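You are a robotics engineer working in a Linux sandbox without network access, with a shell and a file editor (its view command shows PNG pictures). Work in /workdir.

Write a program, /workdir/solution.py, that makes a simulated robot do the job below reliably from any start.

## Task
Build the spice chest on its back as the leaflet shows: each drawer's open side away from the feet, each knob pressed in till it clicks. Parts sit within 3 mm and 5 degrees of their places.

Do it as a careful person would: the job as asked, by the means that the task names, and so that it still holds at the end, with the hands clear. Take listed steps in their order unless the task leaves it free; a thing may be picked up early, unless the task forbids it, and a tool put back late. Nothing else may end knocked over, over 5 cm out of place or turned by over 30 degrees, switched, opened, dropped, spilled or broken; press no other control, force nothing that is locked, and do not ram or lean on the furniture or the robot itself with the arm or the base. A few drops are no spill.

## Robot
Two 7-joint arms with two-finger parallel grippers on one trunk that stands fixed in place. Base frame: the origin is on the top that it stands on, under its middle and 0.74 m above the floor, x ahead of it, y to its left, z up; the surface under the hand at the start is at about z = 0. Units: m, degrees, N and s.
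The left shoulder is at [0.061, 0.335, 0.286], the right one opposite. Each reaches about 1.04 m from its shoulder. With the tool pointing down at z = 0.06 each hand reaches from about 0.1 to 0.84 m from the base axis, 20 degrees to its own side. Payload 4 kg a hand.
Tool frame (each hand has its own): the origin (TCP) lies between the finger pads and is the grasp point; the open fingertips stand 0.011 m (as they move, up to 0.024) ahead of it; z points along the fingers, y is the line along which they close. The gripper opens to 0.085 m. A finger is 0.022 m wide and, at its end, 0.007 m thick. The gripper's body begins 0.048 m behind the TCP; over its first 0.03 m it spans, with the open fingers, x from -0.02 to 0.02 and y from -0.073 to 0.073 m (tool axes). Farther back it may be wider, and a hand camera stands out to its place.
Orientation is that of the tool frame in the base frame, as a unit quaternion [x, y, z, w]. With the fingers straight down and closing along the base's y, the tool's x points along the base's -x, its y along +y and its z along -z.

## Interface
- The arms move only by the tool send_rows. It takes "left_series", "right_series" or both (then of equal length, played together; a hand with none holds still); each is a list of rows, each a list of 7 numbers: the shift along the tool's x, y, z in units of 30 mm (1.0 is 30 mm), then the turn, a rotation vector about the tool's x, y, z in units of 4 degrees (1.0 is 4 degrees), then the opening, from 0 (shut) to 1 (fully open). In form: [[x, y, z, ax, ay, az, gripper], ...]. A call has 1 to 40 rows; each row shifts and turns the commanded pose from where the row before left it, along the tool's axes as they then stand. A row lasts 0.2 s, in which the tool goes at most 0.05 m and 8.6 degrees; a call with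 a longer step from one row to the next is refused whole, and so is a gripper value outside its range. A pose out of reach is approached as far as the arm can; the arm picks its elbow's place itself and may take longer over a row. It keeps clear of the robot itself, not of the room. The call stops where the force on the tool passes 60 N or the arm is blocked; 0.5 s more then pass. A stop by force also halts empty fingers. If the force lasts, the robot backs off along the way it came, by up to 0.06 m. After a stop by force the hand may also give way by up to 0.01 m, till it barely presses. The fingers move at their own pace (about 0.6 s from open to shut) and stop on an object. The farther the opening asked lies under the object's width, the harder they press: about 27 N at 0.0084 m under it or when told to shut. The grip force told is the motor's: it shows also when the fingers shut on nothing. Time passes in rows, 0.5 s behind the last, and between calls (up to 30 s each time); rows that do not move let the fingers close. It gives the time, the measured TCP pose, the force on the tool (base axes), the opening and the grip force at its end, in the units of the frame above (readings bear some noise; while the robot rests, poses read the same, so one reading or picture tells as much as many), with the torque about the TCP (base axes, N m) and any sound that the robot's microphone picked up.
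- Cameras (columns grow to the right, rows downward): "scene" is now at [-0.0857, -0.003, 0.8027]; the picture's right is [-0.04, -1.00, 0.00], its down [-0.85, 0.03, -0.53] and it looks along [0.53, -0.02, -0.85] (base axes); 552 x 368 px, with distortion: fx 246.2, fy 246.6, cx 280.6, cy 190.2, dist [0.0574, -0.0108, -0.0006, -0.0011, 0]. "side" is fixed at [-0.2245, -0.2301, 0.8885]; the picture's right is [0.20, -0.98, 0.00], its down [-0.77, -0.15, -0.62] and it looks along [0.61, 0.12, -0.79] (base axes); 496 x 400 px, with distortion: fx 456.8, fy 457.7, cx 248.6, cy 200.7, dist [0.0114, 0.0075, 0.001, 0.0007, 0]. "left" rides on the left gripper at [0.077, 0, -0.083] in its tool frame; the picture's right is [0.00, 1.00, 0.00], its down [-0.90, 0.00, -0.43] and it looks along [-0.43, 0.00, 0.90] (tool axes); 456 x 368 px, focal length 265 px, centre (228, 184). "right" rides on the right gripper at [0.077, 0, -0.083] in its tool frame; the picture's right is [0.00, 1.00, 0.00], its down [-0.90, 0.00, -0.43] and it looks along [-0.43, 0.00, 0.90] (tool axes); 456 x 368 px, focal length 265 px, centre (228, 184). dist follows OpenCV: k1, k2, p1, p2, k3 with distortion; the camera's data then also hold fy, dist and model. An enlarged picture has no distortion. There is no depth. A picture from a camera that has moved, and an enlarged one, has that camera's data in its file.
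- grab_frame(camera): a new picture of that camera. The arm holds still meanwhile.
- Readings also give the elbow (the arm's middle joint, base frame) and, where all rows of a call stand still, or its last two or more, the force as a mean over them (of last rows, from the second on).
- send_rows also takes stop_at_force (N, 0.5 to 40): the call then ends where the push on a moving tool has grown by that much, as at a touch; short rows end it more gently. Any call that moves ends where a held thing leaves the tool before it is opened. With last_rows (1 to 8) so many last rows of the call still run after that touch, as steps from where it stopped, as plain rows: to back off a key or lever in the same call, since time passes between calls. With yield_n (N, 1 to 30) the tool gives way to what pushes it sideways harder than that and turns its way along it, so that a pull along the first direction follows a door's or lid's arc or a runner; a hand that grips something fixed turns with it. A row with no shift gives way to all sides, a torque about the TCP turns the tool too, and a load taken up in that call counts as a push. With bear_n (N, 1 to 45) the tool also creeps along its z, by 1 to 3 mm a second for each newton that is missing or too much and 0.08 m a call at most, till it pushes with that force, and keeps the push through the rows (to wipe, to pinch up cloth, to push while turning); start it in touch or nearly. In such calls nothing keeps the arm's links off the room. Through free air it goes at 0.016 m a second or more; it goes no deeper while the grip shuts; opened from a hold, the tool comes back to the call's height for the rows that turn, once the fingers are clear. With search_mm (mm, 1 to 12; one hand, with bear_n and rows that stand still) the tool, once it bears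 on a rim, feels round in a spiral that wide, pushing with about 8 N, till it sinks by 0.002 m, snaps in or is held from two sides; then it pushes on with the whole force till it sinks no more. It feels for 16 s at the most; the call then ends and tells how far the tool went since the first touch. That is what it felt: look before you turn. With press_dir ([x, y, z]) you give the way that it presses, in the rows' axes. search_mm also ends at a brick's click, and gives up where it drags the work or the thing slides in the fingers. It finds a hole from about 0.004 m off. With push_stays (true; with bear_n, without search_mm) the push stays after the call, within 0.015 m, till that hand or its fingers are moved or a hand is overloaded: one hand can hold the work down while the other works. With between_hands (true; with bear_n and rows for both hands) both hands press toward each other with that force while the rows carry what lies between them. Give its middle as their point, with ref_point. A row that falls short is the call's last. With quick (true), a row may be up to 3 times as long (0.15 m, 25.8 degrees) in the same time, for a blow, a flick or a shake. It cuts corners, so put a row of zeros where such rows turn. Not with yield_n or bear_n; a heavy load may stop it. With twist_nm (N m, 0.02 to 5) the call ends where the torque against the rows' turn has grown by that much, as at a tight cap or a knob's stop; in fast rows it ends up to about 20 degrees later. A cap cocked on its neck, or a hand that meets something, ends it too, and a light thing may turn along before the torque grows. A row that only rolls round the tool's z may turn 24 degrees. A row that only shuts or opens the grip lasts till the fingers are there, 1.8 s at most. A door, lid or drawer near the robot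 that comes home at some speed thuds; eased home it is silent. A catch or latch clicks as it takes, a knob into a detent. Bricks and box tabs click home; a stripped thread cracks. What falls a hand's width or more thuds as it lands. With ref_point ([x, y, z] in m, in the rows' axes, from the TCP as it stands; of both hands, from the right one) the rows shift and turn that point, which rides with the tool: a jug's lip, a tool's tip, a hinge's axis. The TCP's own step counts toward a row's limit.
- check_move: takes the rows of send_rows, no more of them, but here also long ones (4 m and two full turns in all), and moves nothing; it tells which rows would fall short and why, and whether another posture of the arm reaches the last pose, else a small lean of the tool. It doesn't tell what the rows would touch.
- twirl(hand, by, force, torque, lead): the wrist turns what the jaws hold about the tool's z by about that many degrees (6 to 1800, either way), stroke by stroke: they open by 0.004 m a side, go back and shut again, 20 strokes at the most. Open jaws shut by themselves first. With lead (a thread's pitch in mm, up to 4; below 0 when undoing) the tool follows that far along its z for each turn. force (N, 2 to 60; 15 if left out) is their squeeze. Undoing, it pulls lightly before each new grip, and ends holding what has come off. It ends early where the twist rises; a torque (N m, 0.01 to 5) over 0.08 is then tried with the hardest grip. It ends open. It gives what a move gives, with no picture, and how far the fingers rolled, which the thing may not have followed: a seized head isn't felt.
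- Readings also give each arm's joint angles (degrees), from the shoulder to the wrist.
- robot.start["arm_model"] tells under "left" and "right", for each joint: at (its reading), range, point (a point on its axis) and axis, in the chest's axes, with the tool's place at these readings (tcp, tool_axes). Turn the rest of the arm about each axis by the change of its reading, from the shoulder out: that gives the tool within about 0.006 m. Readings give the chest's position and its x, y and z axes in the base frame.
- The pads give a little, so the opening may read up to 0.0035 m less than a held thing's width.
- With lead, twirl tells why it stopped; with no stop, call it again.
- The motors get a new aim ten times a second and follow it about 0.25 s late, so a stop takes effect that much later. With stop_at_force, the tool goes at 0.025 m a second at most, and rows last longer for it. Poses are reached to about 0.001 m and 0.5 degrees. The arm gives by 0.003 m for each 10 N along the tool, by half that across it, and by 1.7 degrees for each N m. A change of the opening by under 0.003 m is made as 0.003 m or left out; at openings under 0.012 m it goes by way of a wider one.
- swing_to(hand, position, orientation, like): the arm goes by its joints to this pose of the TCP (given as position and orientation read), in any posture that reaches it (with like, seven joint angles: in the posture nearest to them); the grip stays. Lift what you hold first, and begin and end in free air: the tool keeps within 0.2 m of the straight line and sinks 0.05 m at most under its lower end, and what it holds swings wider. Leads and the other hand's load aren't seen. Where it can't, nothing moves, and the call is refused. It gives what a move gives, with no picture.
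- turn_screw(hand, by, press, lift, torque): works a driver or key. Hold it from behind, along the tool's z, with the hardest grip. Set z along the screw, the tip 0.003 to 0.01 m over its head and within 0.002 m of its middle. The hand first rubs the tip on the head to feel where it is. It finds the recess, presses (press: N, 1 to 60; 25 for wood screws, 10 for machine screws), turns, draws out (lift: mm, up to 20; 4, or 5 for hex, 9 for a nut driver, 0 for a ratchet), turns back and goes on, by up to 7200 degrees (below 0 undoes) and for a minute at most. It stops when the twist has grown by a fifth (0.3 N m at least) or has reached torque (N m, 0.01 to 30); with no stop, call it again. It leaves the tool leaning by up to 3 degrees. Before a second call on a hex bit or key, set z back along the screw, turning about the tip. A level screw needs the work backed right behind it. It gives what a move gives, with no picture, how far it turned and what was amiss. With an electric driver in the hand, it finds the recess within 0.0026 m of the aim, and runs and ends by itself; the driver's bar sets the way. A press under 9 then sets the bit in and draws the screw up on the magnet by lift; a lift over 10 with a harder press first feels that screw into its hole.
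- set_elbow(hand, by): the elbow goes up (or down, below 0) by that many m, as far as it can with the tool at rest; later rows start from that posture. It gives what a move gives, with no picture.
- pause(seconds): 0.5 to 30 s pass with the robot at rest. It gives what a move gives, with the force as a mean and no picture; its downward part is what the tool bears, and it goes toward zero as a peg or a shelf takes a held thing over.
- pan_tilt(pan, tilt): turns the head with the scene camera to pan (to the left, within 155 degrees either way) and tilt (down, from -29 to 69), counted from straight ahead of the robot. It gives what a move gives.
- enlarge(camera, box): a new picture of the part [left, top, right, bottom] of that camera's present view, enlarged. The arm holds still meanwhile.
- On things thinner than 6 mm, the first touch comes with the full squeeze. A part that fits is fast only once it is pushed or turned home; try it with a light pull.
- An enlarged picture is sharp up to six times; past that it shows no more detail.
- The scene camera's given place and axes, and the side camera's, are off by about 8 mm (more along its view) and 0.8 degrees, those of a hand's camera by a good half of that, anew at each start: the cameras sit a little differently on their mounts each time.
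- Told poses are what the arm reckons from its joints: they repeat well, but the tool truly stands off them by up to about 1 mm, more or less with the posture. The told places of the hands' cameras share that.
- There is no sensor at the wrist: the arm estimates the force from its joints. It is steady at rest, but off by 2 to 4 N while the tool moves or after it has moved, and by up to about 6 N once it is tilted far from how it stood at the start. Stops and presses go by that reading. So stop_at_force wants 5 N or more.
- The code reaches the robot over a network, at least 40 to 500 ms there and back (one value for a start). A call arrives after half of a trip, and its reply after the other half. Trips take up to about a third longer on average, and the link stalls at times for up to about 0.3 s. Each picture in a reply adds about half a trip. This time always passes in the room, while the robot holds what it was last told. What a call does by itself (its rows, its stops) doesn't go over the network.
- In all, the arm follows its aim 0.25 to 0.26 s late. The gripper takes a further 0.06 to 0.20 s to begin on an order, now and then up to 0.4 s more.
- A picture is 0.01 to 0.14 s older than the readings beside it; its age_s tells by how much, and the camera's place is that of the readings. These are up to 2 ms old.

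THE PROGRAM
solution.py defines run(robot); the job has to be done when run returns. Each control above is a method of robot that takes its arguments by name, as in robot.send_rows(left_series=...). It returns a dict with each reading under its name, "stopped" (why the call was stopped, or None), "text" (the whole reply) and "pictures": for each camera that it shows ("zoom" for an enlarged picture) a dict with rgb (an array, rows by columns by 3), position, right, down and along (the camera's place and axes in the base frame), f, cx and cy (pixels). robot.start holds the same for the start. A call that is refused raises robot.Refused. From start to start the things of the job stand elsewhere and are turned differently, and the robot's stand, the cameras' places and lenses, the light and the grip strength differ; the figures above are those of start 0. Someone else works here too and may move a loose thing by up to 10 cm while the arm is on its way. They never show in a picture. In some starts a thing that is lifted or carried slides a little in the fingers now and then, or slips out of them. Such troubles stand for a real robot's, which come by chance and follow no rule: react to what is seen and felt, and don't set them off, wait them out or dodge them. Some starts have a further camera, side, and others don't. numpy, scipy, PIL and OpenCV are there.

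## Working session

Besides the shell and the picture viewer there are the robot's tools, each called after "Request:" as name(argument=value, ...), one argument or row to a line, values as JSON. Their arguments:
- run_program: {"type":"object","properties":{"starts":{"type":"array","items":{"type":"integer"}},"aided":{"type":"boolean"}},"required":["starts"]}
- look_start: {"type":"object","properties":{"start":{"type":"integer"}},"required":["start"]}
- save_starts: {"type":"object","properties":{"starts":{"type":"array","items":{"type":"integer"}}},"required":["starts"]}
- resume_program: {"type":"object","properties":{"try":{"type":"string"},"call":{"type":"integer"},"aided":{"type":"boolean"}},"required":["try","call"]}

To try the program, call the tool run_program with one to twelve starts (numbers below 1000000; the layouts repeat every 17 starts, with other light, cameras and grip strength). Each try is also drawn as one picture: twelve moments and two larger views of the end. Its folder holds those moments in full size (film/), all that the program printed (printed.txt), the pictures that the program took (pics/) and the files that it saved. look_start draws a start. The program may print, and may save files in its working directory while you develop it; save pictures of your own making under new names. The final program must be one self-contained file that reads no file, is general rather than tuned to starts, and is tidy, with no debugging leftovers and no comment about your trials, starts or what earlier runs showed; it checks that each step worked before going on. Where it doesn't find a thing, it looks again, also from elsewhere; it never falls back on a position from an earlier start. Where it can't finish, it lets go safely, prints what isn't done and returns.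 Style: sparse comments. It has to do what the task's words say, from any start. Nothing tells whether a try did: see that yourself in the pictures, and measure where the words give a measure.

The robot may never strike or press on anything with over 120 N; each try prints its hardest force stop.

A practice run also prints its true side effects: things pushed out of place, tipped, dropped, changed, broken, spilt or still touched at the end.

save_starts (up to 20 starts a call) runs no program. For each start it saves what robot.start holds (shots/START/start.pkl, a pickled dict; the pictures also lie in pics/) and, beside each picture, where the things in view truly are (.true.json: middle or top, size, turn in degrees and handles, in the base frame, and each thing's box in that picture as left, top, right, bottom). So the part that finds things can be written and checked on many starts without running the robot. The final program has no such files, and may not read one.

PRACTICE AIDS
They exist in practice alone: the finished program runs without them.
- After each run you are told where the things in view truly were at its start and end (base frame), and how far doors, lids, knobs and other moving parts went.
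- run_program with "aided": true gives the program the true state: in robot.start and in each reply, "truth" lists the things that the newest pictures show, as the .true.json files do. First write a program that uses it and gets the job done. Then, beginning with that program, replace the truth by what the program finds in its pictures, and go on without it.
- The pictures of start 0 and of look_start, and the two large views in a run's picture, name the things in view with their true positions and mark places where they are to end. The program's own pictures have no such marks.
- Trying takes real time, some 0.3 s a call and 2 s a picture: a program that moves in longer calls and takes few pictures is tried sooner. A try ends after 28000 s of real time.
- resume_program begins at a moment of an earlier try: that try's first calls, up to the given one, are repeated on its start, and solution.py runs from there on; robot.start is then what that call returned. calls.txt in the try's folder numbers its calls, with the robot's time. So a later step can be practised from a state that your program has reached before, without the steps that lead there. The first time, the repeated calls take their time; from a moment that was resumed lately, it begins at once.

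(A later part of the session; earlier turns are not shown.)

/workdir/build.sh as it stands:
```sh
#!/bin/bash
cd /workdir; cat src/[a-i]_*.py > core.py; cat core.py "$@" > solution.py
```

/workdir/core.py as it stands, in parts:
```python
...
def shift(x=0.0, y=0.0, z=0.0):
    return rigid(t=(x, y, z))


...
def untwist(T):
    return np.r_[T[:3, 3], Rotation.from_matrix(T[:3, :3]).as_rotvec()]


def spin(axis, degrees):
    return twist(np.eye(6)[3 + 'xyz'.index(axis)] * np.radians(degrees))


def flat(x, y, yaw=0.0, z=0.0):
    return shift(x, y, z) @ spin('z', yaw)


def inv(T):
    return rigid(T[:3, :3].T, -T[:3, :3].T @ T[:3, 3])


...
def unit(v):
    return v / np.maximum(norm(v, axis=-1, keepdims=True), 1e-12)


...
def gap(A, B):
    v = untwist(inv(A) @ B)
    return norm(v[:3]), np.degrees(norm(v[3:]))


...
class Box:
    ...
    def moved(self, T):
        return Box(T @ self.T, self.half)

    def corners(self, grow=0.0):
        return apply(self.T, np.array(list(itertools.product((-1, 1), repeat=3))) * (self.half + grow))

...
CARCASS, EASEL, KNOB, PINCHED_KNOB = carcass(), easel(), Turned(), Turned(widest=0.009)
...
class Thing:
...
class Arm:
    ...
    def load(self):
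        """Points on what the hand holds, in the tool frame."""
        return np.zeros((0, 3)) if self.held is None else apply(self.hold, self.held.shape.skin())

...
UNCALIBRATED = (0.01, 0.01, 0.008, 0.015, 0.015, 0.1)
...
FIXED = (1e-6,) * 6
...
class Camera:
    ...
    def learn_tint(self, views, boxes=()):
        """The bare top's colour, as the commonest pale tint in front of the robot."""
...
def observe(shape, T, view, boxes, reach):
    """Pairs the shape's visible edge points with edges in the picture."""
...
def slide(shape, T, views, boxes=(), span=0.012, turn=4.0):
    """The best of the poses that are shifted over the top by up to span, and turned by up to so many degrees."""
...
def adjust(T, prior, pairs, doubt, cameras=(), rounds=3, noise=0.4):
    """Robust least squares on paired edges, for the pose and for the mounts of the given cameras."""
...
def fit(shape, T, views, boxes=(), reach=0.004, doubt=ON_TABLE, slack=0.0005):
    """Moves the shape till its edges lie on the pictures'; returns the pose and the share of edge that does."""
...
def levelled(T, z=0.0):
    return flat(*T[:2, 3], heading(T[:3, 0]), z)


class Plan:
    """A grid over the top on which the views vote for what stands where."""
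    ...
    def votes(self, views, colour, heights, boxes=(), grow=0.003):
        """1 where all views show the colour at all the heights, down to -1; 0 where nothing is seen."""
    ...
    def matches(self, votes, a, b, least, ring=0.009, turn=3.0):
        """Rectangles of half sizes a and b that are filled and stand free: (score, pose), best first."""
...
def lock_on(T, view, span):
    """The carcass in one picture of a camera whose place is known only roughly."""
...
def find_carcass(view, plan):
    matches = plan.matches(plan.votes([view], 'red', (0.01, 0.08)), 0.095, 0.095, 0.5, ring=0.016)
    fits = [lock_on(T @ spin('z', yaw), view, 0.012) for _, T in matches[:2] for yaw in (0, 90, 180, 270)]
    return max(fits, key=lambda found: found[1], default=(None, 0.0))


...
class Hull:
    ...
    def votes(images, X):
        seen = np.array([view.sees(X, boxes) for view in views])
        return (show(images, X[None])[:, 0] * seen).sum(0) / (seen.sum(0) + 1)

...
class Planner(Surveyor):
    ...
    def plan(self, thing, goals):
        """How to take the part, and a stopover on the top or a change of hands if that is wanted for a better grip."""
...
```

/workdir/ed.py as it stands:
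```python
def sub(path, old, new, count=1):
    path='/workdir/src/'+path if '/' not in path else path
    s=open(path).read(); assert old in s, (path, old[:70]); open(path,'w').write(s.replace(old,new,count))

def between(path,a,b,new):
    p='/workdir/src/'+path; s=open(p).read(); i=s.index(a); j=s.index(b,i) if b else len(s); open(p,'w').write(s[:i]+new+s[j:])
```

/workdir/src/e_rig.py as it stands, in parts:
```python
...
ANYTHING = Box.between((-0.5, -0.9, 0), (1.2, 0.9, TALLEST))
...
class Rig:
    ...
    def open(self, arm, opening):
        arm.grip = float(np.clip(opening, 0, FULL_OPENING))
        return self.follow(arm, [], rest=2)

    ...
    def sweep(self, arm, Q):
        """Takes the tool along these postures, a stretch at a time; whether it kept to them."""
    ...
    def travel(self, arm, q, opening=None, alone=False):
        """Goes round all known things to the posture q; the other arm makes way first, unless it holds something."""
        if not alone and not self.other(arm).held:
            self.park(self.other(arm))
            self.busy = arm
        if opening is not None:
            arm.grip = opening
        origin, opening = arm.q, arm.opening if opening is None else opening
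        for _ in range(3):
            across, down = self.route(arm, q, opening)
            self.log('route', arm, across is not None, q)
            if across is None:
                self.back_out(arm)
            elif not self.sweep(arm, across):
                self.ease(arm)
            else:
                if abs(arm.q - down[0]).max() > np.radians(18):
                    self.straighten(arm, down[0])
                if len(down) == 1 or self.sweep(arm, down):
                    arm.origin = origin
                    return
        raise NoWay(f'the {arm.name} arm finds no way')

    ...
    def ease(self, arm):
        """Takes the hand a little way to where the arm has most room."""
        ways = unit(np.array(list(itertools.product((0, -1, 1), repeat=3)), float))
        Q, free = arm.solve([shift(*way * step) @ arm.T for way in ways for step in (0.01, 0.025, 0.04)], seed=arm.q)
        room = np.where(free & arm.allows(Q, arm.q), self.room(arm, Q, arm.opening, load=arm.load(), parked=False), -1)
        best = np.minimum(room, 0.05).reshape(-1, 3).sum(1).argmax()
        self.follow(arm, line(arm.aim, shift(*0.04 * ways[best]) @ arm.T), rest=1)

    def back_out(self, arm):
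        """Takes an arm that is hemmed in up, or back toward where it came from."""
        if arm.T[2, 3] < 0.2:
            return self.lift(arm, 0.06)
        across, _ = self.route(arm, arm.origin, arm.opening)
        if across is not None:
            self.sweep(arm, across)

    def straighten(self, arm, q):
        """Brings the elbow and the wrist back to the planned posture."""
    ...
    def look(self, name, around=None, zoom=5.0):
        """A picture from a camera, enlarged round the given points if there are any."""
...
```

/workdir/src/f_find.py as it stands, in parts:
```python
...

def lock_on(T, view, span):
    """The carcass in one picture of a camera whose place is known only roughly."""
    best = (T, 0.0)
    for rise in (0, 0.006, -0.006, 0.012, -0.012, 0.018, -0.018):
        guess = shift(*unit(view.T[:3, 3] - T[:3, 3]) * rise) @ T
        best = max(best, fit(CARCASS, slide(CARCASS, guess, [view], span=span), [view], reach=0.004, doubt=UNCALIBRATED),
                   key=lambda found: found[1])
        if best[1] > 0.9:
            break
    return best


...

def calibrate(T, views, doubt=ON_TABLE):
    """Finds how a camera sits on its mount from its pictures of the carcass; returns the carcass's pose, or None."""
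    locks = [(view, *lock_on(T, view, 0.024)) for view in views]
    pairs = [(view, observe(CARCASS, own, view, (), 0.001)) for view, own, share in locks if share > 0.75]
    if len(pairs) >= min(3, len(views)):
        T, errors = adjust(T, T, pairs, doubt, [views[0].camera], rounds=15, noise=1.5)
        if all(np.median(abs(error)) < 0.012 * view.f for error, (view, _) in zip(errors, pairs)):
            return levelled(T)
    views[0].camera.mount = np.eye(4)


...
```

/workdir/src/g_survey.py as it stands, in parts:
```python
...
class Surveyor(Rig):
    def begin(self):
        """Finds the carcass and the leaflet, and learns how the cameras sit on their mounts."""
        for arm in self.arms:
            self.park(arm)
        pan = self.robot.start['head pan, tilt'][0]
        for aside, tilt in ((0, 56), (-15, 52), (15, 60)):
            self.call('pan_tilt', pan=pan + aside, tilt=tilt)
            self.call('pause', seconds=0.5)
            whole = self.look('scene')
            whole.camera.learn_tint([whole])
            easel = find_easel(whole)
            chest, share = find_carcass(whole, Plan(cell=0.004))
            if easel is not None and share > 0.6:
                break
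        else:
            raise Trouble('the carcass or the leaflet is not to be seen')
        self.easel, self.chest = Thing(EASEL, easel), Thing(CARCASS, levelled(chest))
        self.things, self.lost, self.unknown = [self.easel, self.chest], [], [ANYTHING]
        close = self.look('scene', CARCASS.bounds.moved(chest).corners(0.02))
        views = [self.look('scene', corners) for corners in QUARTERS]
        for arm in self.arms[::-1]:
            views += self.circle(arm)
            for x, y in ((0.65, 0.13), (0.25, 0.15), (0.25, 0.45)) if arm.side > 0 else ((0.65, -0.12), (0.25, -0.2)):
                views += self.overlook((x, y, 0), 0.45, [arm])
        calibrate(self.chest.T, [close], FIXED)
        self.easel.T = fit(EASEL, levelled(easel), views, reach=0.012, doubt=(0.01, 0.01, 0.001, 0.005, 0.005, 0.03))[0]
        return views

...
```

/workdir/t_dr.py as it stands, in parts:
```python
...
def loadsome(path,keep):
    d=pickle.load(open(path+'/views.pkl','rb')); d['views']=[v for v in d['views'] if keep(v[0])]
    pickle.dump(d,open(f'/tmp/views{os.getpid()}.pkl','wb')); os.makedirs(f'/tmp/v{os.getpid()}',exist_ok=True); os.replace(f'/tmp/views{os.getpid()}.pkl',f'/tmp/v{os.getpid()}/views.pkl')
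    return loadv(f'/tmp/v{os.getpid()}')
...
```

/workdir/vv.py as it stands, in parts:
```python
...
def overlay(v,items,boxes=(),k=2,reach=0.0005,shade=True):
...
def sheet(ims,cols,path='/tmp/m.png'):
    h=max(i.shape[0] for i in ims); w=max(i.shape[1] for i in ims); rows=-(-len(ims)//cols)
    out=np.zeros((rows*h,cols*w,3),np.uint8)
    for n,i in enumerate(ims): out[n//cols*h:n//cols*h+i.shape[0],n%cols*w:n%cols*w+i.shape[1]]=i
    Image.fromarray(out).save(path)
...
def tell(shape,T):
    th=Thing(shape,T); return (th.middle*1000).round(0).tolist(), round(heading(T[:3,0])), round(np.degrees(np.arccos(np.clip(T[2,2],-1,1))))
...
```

View /tmp/m.png

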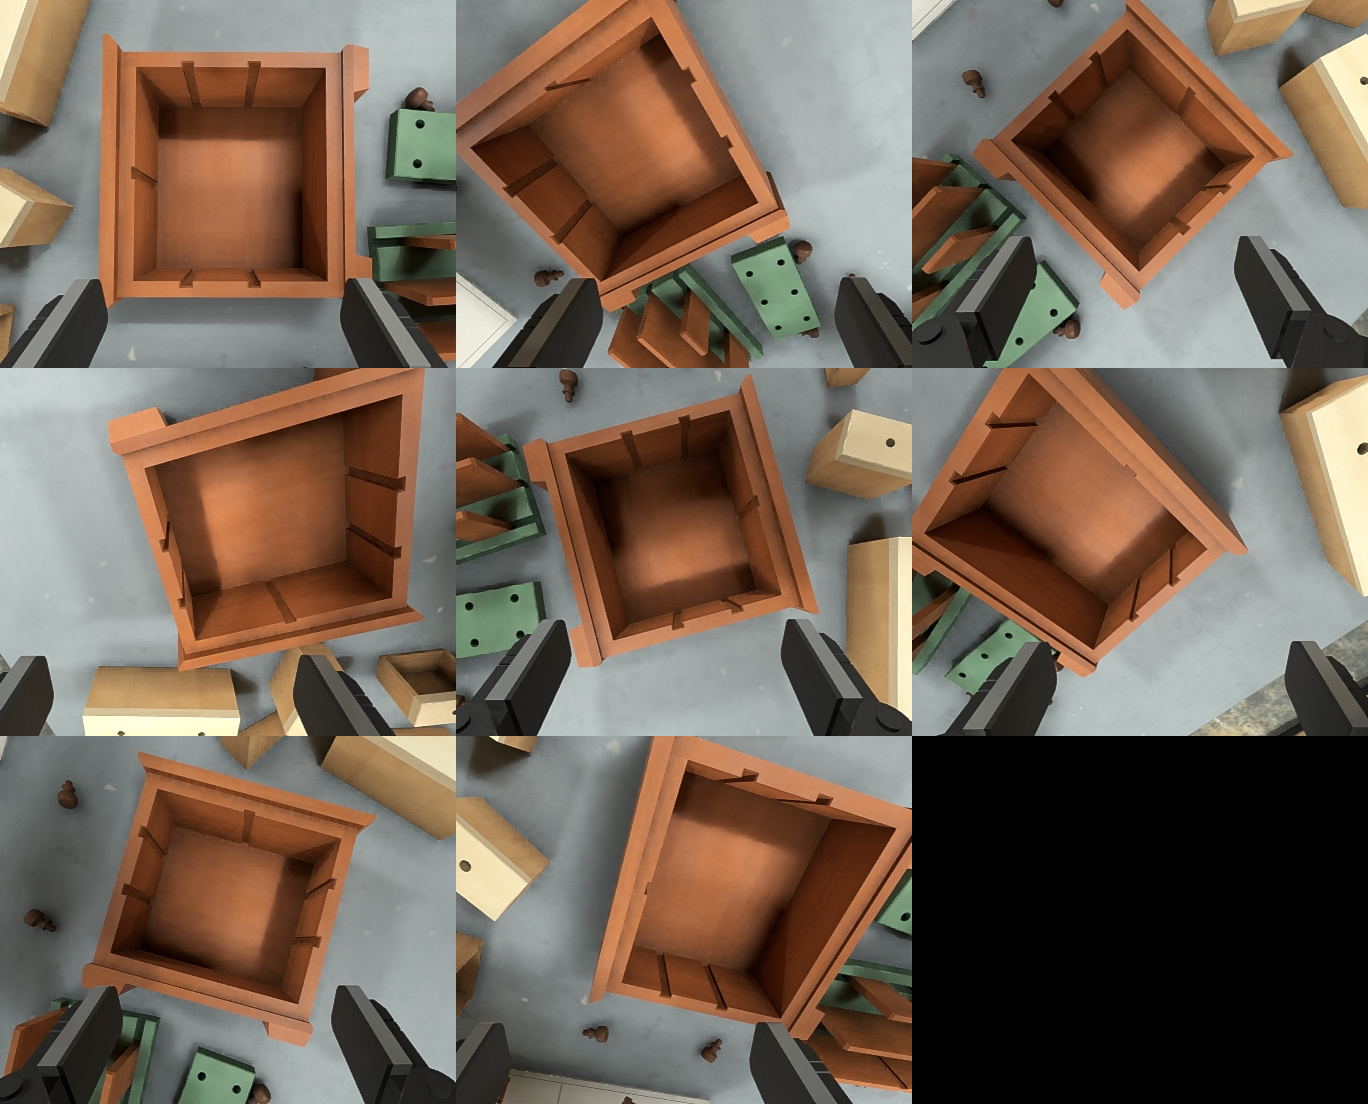

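```bash
cd /workdir; cat t_dr.py | head -30; cat vv.py
```

```text
from vv import *
import re,core
def loadsome(path,keep):
    d=pickle.load(open(path+'/views.pkl','rb')); d['views']=[v for v in d['views'] if keep(v[0])]
    pickle.dump(d,open(f'/tmp/views{os.getpid()}.pkl','wb')); os.makedirs(f'/tmp/v{os.getpid()}',exist_ok=True); os.replace(f'/tmp/views{os.getpid()}.pkl',f'/tmp/v{os.getpid()}/views.pkl')
    return loadv(f'/tmp/v{os.getpid()}')
if __name__=='__main__':
  for f in sys.argv[1:]:
    if not os.path.exists(f+'/states.pkl') or not os.path.exists(f+'/views.pkl'): continue
    S={k:pickle.loads(v) for k,v in pickle.load(open(f+'/states.pkl','rb')).items()}
    if 0 not in S: continue
    L=open(f+'/log.txt').read()
    homes=[int(m) for m in re.findall(r'\[(\d+) \d+s\] home',L)]
    d,cams,V=loadsome(f,lambda n:n<80 or n in homes)
    truth=[t for t in truth_of(int(f.split('start')[1])) if 'drawer' in t['name']]
    things=[Thing(SH[n],t['T']) for n,t in S[0]['things'][:2]]; B=[b for t in things for b in t.boxes()]
    D=find_drawers(V[2:19],B,Plan(cell=.002)); out=[]
    for th in D:
        t=min(truth,key=lambda t:norm(th.middle[:2]-t['centre'][:2])); e=norm(th.middle[:2]-t['centre'][:2])*1000
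        out.append(f"{e:.0f}"+('' if t['name'][:4]==th.shape.name[:4] else 'KIND'))
    res=[]; fp=[]
    core.LOG=lambda w,sh,*a: res.append(round(float(sh),2))
    for k in range(9):
        if k+1 not in S: continue
        tags=[n for n in homes if S[k]['n']<n<=S[k+1]['n']]
        if not tags: continue
        v=[v for v in V if v.tag==tags[-1]][-1]
        things=[Thing(SH[n],t['T']) for n,t in S[k]['things'] if t['seat'] is not None or n=='carcass']; B=[b for t in things for b in t.boxes()]
        chest,sh=fit(CARCASS,slide(CARCASS,things[0].T,[v],(),0.006,2),[v],(),0.002,ON_CARCASS)
        B=[b.moved(chest@inv(things[0].T)) for b in B]
from core import *
import pickle,glob,sys,time
from PIL import Image
def loadv(path):
    d=pickle.load(open(path+'/views.pkl','rb')); cams={}
    for n,c in d['cameras'].items():
        cams[n]=Camera.__new__(Camera); cams[n].__dict__.update(c)
    views=[]
    for tag,vd,name,fing in d['views']:
        v=View.__new__(View); v.__dict__.update(vd); v.rgb=cv2.imdecode(vd['rgb'],-1); v.clear=cv2.imdecode(vd['open'],-1).astype(np.float32)*9 if 'open' in vd else cv2.imdecode(vd['clear'],-1).astype(np.float32)/5000
        v.image=cv2.GaussianBlur(v.rgb.astype(np.float32),(0,0),0.7); v.camera=cams[name]; v.fingers=[Box(*b) for b in fing]; v.tag=tag
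        views.append(v)
    return d,cams,views
def overlay(v,items,boxes=(),k=2,reach=0.0005,shade=True):
    im=(v.rgb*(.6+.4*v.mask()[...,None]) if shade else v.rgb).astype(np.uint8); im=cv2.resize(im,None,fx=k,fy=k,interpolation=cv2.INTER_CUBIC)
    for shape,T in items:
        o=observe(shape,T,v,boxes,reach)
        if o is None: continue
        px=v.project(apply(T,o[0])); e=abs(((px-o[1])*o[2]).sum(1)); sl=max(0.8,0.0003*v.f/norm(v.T[:3,3]-T[:3,3]))
        for p,ok,ee in zip(px,o[3],e):
            cv2.circle(im,tuple(((p+.5)*k-.5).round().astype(int)),1,(0,255,0) if ok and ee<sl else (255,0,255) if ok else (0,0,255),-1)
    return im
def sheet(ims,cols,path='/tmp/m.png'):
    h=max(i.shape[0] for i in ims); w=max(i.shape[1] for i in ims); rows=-(-len(ims)//cols)
    out=np.zeros((rows*h,cols*w,3),np.uint8)
    for n,i in enumerate(ims): out[n//cols*h:n//cols*h+i.shape[0],n%cols*w:n%cols*w+i.shape[1]]=i
    Image.fromarray(out).save(path)
import json,os
def truth_of(start):
    out={}
    for f in glob.glob(f'/workdir/shots/{start%17}/pics/*.true.json'):
        for t in json.load(open(f))['things']: out[(t['name'],tuple(t['centre']))]=t
    return list(out.values())
SH={s.name: s for s in (CARCASS, EASEL, KNOB, RACK, BLOCK) + BOARDS + DRAWERS}
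def things_of(d):
    out=[]
    for n,T,seat in d['things']:
        t=Thing(SH[n],T); t.seat=seat; out.append(t)
    return out
def wire(im,v,shape,T,col=(0,255,255),k=1):
    for box in shape.boxes:
        c=v.project(box.moved(T).corners())
        for i in range(8):
            for j in (1,2,4):
                if not i&j: cv2.line(im,tuple((c[i]*k).round().astype(int)),tuple((c[i|j]*k).round().astype(int)),col,1)
    return im
def tell(shape,T):
    th=Thing(shape,T); return (th.middle*1000).round(0).tolist(), round(heading(T[:3,0])), round(np.degrees(np.arccos(np.clip(T[2,2],-1,1))))
def picv(folder,name,cams,cam,opening):
    j=json.load(open(f'{folder}/pics/{name}.json')); j=j.get('camera',j)
    pic=dict(j,rgb=np.array(Image.open(f'{folder}/pics/{name}.png').convert('RGB')))
    return View(pic,cams[cam],np.array([[9,9,9,.01]]),opening)
def state_cams(folder,step):
    st=pickle.loads(pickle.load(open(folder+'/states.pkl','rb'))[step]); cams={}
    for n,c in st['cameras'].items():
        cams[n]=Camera.__new__(Camera); cams[n].__dict__.update(c)
    return st,cams
```

```bash
cd /workdir; cat core.py | head -5; cat > t_tmp.py <<'E'
from t_dr import *
np.set_printoptions(suppress=True,precision=2,linewidth=200)
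d,cams,V=loadsome('runs/039_start62',lambda n:n<60)
for c in cams.values(): c.mount=np.eye(4)
S=[v for v in V if v.camera.name=='scene']; print([v.tag for v in S]); ims=[]
for whole in (S[0],S[6]):
    whole.camera.learn_tint([whole]); plan=Plan(cell=0.004)
    M=plan.matches(plan.votes([whole], 'red', (0.01, 0.08)), 0.095, 0.095, 0.5, ring=0.016)
    for sc,T in M[:2]:
        print(sc,T[:3,3])
        for yaw in (0,90,180,270):
            T1,sh=lock_on(T@spin('z',yaw),whole,0.012); print('  ',tell(CARCASS,T1),sh)
    T,sh=find_carcass(whole,plan); ims.append(overlay(whole,[(CARCASS,T)])[100:500,400:900])
close=S[1]
for yaw in (0,90,180,270):
    T1,sh=lock_on(levelled(T)@spin('z',yaw),close,0.024); print('close',tell(CARCASS,T1),sh)
ims.append(overlay(close,[(CARCASS,T1)],k=1))
sheet(ims,3)
E
OPENBLAS_NUM_THREADS=1 python3 t_tmp.py
```

```text
"""Builds the spice chest: shelves, dividers, drawers and knobs, in the leaflet's order."""
import collections
import contextlib
import functools
import itertools
[11, 12, 13, 14, 15, 16, 48, 49, 50, 51, 52, 53]
0.6594448685646057 [ 0.5  -0.12  0.  ]
   ([481.0, -125.0, 47.0], 0, 1) 0.7565011820330969
   ([483.0, -120.0, 50.0], 90, 1) 0.8540145985401459
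   ([467.0, -105.0, 73.0], 180, 0) 0.6791979949874687
   ([490.0, -119.0, 54.0], -90, 1) 0.6976744186046512
0.6528986096382141 [ 0.47 -0.12  0.  ]
   ([481.0, -125.0, 48.0], -1, 1) 0.7801418439716312
   ([484.0, -120.0, 48.0], 90, 1) 0.8564476885644768
   ([480.0, -113.0, 50.0], 179, 1) 0.7017543859649122
   ([472.0, -119.0, 52.0], -91, 0) 0.9741602067183462
close ([472.0, -119.0, 52.0], -90, 0) 0.9069767441860465
close ([479.0, -125.0, 49.0], -1, 2) 0.6453900709219859
close ([481.0, -119.0, 52.0], 90, 0) 0.7341463414634146
close ([481.0, -113.0, 47.0], 179, 2) 0.6541353383458647
```

View /tmp/m.png

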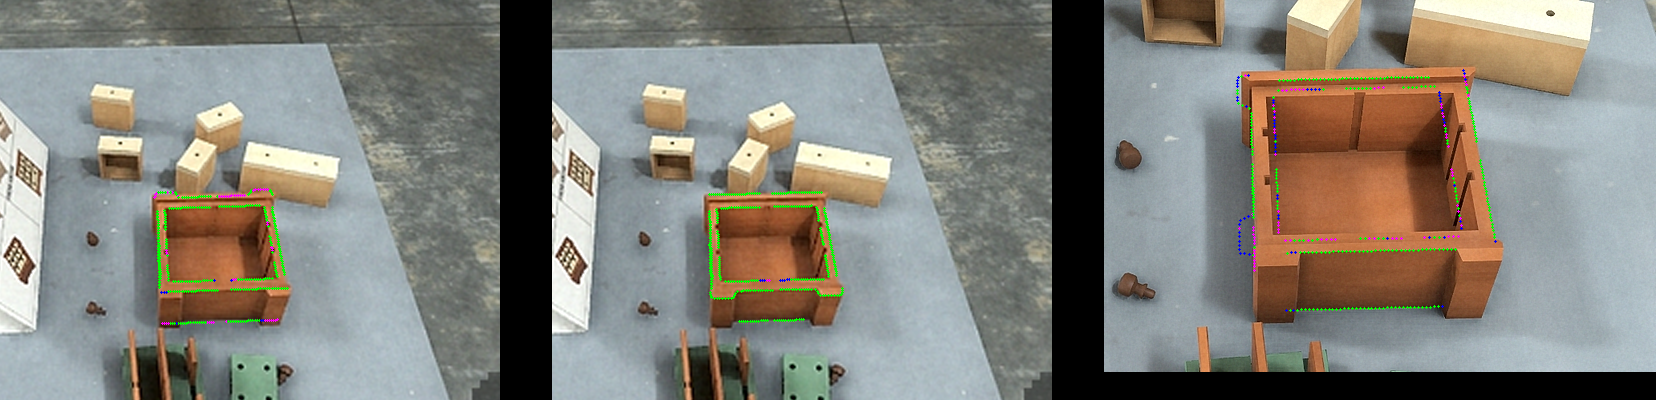

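```bash
cd /workdir; cat > /tmp/e4.py <<'E'
from ed import *
between('f_find.py','def lock_on(','def calibrate(','''def lock_on(T, view):
    """The carcass in one picture of a camera whose place is known only roughly."""
    best = (T, 0.0)
    for rise in (0, 0.006, -0.006, 0.012, -0.012, 0.018, -0.018):
        guess = shift(*unit(view.T[:3, 3] - T[:3, 3]) * rise) @ T
        best = max(best, fit(CARCASS, slide(CARCASS, guess, [view], span=0.024), [view], reach=0.004, doubt=UNCALIBRATED),
                   key=lambda found: found[1])
        if best[1] > 0.9:
            break
    return best


def orient_carcass(guesses, view):
    fits = [lock_on(levelled(T) @ spin('z', yaw), view) for T in guesses for yaw in (0, 90, 180, 270)]
    return max(fits, key=lambda found: found[1], default=(None, 0.0))


def find_carcass(view, plan):
    matches = plan.matches(plan.votes([view], 'red', (0.01, 0.08)), 0.095, 0.095, 0.5, ring=0.016)
    return orient_carcass([T for _, T in matches[:2]], view)


''')
sub('f_find.py',"*lock_on(T, view, 0.024))","*lock_on(T, view))")
sub('g_survey.py',"""        self.easel, self.chest = Thing(EASEL, easel), Thing(CARCASS, levelled(chest))
        self.things, self.lost, self.unknown = [self.easel, self.chest], [], [ANYTHING]
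        close = self.look('scene', CARCASS.bounds.moved(chest).corners(0.02))
""","""        close = self.look('scene', CARCASS.bounds.moved(chest).corners(0.02))
        self.easel, self.chest = Thing(EASEL, easel), Thing(CARCASS, levelled(orient_carcass([chest], close)[0]))
        self.things, self.lost, self.unknown = [self.easel, self.chest], [], [ANYTHING]
""")
sub('e_rig.py',"""        if across is not None:
            self.sweep(arm, across)

    def straighten""","""        if across is None:
            return self.ease(arm)
        self.sweep(arm, across)

    def straighten""")
E
PYTHONPATH=. python3 /tmp/e4.py; ./build.sh tail_dev.py; cat > t_carc.py <<'E'
from t_dr import *
np.set_printoptions(suppress=True,precision=2,linewidth=200)
for f in sys.argv[1:]:
    if not os.path.exists(f+'/views.pkl'): continue
    d,cams,V=loadsome(f,lambda n:n<25)
    S=[v for v in V if v.camera.name=='scene']
    if len(S)<2: continue
    for c in cams.values(): c.mount=np.eye(4)
    C=pickle.loads(pickle.load(open(f+'/states.pkl','rb'))[0])['things'][1][1]['T']
    whole,close=S[:2]; whole.camera.learn_tint([whole]); T,sh=find_carcass(whole,Plan(cell=0.004))
    R=[lock_on(levelled(T)@spin('z',y),close) for y in (0,90,180,270)]; T2=max(R,key=lambda r:r[1])[0]
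    ok=calibrate(C,[close],FIXED) is not None
    print(f[5:],round(sh,2),round(gap(C,T)[1]),np.array([r[1] for r in R]),round(gap(C,levelled(T2))[0]*1000),round(gap(C,T2)[1]),ok,flush=True)
E
export OPENBLAS_NUM_THREADS=1; (python3 t_carc.py runs/039* > /tmp/a.txt & python3 t_carc.py runs/035* runs/029* > /tmp/b.txt; wait); cat /tmp/a.txt /tmp/b.txt
```

```text
039_start54 0.99 1 [0.99 0.65 0.7  0.63] 14 1 True
039_start55 1.0 2 [0.99 0.7  0.67 0.68] 18 2 False
039_start56 0.98 1 [0.97 0.67 0.73 0.56] 17 1 True
039_start57 1.0 1 [0.97 0.61 0.74 0.56] 15 1 True
039_start58 0.99 1 [0.98 0.6  0.7  0.61] 7 1 True
039_start59 1.0 1 [0.98 0.61 0.64 0.7 ] 9 1 True
039_start60 0.97 1 [0.9  0.65 0.62 0.64] 7 1 True
039_start61 0.99 0 [0.99 0.7  0.71 0.7 ] 10 0 True
039_start62 0.98 0 [0.91 0.64 0.73 0.66] 3 0 True
039_start63 1.0 1 [0.98 0.65 0.66 0.65] 13 1 True
035_start44 1.0 0 [0.99 0.7  0.68 0.67] 11 0 True
035_start45 1.0 1 [0.89 0.64 0.67 0.58] 11 1 True
035_start46 1.0 1 [0.96 0.63 0.64 0.64] 19 1 True
035_start47 1.0 1 [0.88 0.62 0.63 0.58] 6 1 True
035_start48 0.98 0 [0.99 0.7  0.74 0.65] 10 1 True
035_start49 0.99 1 [0.99 0.67 0.69 0.6 ] 21 1 True
035_start50 1.0 1 [0.99 0.71 0.7  0.62] 14 1 True
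035_start51 0.95 1 [0.98 0.67 0.7  0.63] 9 1 True
035_start52 0.95 0 [0.98 0.64 0.75 0.6 ] 8 0 True
035_start53 0.96 1 [0.94 0.58 0.67 0.63] 24 1 True
029_start34 0.96 1 [0.99 0.6  0.73 0.65] 23 1 True
029_start37 0.9 1 [0.98 0.7  0.69 0.61] 3 1 True
029_start40 1.0 1 [0.99 0.62 0.7  0.6 ] 18 1 True
029_start41 1.0 0 [0.98 0.61 0.66 0.64] 7 0 True
029_start42 1.0 0 [0.98 0.59 0.64 0.64] 11 1 True
029_start43 0.99 0 [0.98 0.67 0.73 0.68] 10 1 True
```

```bash
cd /workdir; cat > t_tmp.py <<'E'
from t_dr import *
np.set_printoptions(suppress=True,precision=3,linewidth=200)
for f in ('runs/039_start55','runs/035_start53','runs/039_start56'):
    d,cams,V=loadsome(f,lambda n:n<25)
    S=[v for v in V if v.camera.name=='scene']
    for c in cams.values(): c.mount=np.eye(4)
    C=pickle.loads(pickle.load(open(f+'/states.pkl','rb'))[0])['things'][1][1]['T']
    close=S[1]; own,sh=lock_on(C,close); print(sh,untwist(inv(C)@own),close.f)
    pairs=[(close,observe(CARCASS,own,close,(),0.001))]
    for r in range(5):
        T,e=adjust(C,C,pairs,FIXED,[close.camera],rounds=3,noise=1.5); print(np.median(abs(e[0])),untwist(close.camera.mount))
E
OPENBLAS_NUM_THREADS=1 python3 t_tmp.py
```

```text
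0.5488721804511278 [-0.006  0.021 -0.013  0.035 -0.006 -0.006] 815.1
0.5046171969338544 [ 0.004  0.001 -0.012 -0.01  -0.006  0.002]
0.2200628261549473 [ 0.005  0.001 -0.012 -0.01  -0.007  0.003]
0.22438542655585753 [ 0.005  0.001 -0.012 -0.01  -0.007  0.003]
0.22518349838229118 [ 0.005  0.001 -0.012 -0.01  -0.007  0.003]
0.22566611967373248 [ 0.005  0.001 -0.012 -0.01  -0.007  0.003]
0.9441624365482234 [-0.024  0.003  0.005 -0.007  0.006  0.015] 851.1
0.589387260764777 [ 0.003 -0.007  0.014  0.01   0.007  0.013]
0.12081598014618508 [ 0.004 -0.008  0.015  0.009  0.006  0.014]
0.12061385628506074 [ 0.004 -0.008  0.015  0.009  0.006  0.014]
0.12061383283040528 [ 0.004 -0.008  0.015  0.009  0.006  0.014]
0.12061383282066188 [ 0.004 -0.008  0.015  0.009  0.006  0.014]
0.9739952718676123 [-0.015  0.009  0.001  0.004  0.016 -0.002] 814.8
0.09011417274539568 [-0.005 -0.001 -0.004 -0.012 -0.009  0.003]
0.09310671935162652 [-0.005 -0.001 -0.004 -0.012 -0.009  0.003]
0.0932400785239382 [-0.005 -0.001 -0.004 -0.012 -0.009  0.003]
0.0932403895245132 [-0.005 -0.001 -0.004 -0.012 -0.009  0.003]
0.09324039028790046 [-0.005 -0.001 -0.004 -0.012 -0.009  0.003]
```

```bash
cd /workdir; cat > /tmp/e5.py <<'E'
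from ed import *
between('f_find.py','    for rise in (0, 0.006','        if best[1] > 0.9:','''    for span, rise in itertools.product((0.024, 0.05), (0, 0.007, -0.007, 0.014, -0.014, 0.021, -0.021)):
        guess = slide(CARCASS, shift(*unit(view.T[:3, 3] - T[:3, 3]) * rise) @ T, [view], span=span)
        guess = slide(CARCASS, guess, [view], span=0.006, turn=2)
        best = max(best, fit(CARCASS, guess, [view], reach=0.004, doubt=UNCALIBRATED), key=lambda found: found[1])
''')
E
PYTHONPATH=. python3 /tmp/e5.py; ./build.sh tail_dev.py; cat > t_tmp.py <<'E'
from t_dr import *
np.set_printoptions(suppress=True,precision=2,linewidth=200)
rng=np.random.default_rng(0)
for f in sys.argv[1:]:
    d,cams,V=loadsome(f,lambda n:n<36)
    S=[v for v in V if v.camera.name=='scene']; H=[v for v in V if v.camera.name=='right'][:4]
    for c in cams.values(): c.mount=np.eye(4)
    C=pickle.loads(pickle.load(open(f+'/states.pkl','rb'))[0])['things'][1][1]['T']
    t0=time.time(); T,sh=find_carcass(S[0],Plan(cell=0.004)); T,sh=orient_carcass([T],S[1]); t1=time.time()
    ok=calibrate(C,[S[1]],FIXED) is not None; out=[]
    for k in range(3):
        a=rng.uniform(0,6.28); G=C@flat(0.042*np.cos(a),0.042*np.sin(a),rng.uniform(-3,3)); cams['right'].mount=np.eye(4)
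        R=calibrate(G,H); out.append(None if R is None else round(float(gap(R,C)[0]*1000),1))
    print(f[5:],round(sh,2),round(gap(C,T)[1]),ok,out,round(t1-t0),flush=True)
E
export OPENBLAS_NUM_THREADS=1; (python3 t_tmp.py runs/039_start5[4-8] > /tmp/a.txt & python3 t_tmp.py runs/039_start59 runs/039_start6[013] runs/035_start53 > /tmp/b.txt; wait); cat /tmp/a.txt /tmp/b.txt
```

```text
039_start54 0.99 1 True [0.1, 0.1, 0.1] 17
039_start55 0.7 90 False [0.5, 0.5, 0.5] 20
039_start56 0.97 1 True [0.5, 0.6, 0.5] 15
039_start57 0.9 1 True [1.1, 1.1, 1.1] 16
039_start58 0.98 1 True [0.7, 41.7, 0.7] 15
039_start59 0.98 1 True [0.7, 0.6, 0.6] 16
039_start60 0.89 1 True [1.0, 1.0, 1.0] 16
039_start61 0.99 0 True [0.6, 0.6, 0.6] 15
039_start63 0.98 1 True [1.5, 1.5, 1.5] 16
035_start53 0.94 1 True [0.2, 0.2, 0.2] 16
```

```bash
cd /workdir; cat > t_tmp2.py <<'E'
from t_dr import *
np.set_printoptions(suppress=True,precision=3,linewidth=200)
f='runs/039_start55'
d,cams,V=loadsome(f,lambda n:n<25)
S=[v for v in V if v.camera.name=='scene']
for c in cams.values(): c.mount=np.eye(4)
C=pickle.loads(pickle.load(open(f+'/states.pkl','rb'))[0])['things'][1][1]['T']
W,sh=find_carcass(S[0],Plan(cell=0.004)); print(sh,untwist(inv(C)@W))
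view=S[1]; G,sh=fit(CARCASS,W,[view],reach=0.004,doubt=UNCALIBRATED); print(sh,untwist(inv(C)@G))
ims=[overlay(view,[(CARCASS,G)],k=1)]
for T in (levelled(W),C):
  for rise in (-0.014,0,0.007,0.014,0.021):
    g=slide(CARCASS, shift(*unit(view.T[:3, 3] - T[:3, 3]) * rise) @ T, [view], span=0.024)
    r,sh=fit(CARCASS,g,[view],reach=0.004,doubt=UNCALIBRATED); print(rise,untwist(inv(C)@g),untwist(inv(C)@r),round(sh,2))
  ims.append(overlay(view,[(CARCASS,r)],k=1))
sheet(ims,3)
E
OPENBLAS_NUM_THREADS=1 python3 t_tmp2.py
```

```text
0.9949874686716792 [-0.     0.019  0.031  0.027  0.003 -0.002]
0.9874686716791979 [ 0.     0.018  0.032  0.028  0.002 -0.003]
-0.014 [-0.006  0.037 -0.012  0.     0.    -0.002] [-0.006  0.039 -0.013  0.024 -0.005 -0.005] 0.58
0 [-0.003  0.031  0.     0.     0.    -0.002] [-0.005  0.032 -0.003 -0.    -0.003 -0.004] 0.59
0.007 [-0.002  0.028  0.006  0.     0.    -0.002] [-0.005  0.032 -0.003 -0.    -0.003 -0.004] 0.59
0.014 [-0.003  0.025  0.012  0.     0.    -0.002] [-0.001  0.022  0.024  0.024 -0.001 -0.003] 0.59
0.021 [-0.002  0.022  0.018  0.     0.    -0.037] [ 0.     0.018  0.032  0.027  0.002 -0.003] 0.99
-0.014 [-0.006  0.018 -0.012  0.     0.    -0.   ] [-0.006  0.021 -0.013  0.036 -0.006 -0.006] 0.54
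0 [-0.003  0.012  0.     0.     0.    -0.   ] [-0.004  0.012 -0.     0.003 -0.003 -0.003] 0.52
0.007 [-0.001  0.006  0.006  0.     0.    -0.   ] [-0.004  0.011  0.001  0.    -0.002 -0.003] 0.51
0.014 [-0.003  0.003  0.012  0.     0.    -0.   ] [-0.003  0.005  0.009 -0.001 -0.002 -0.002] 0.41
0.021 [-0.001  0.     0.018  0.     0.    -0.   ] [-0.003  0.005  0.008 -0.017 -0.001 -0.001] 0.51
```

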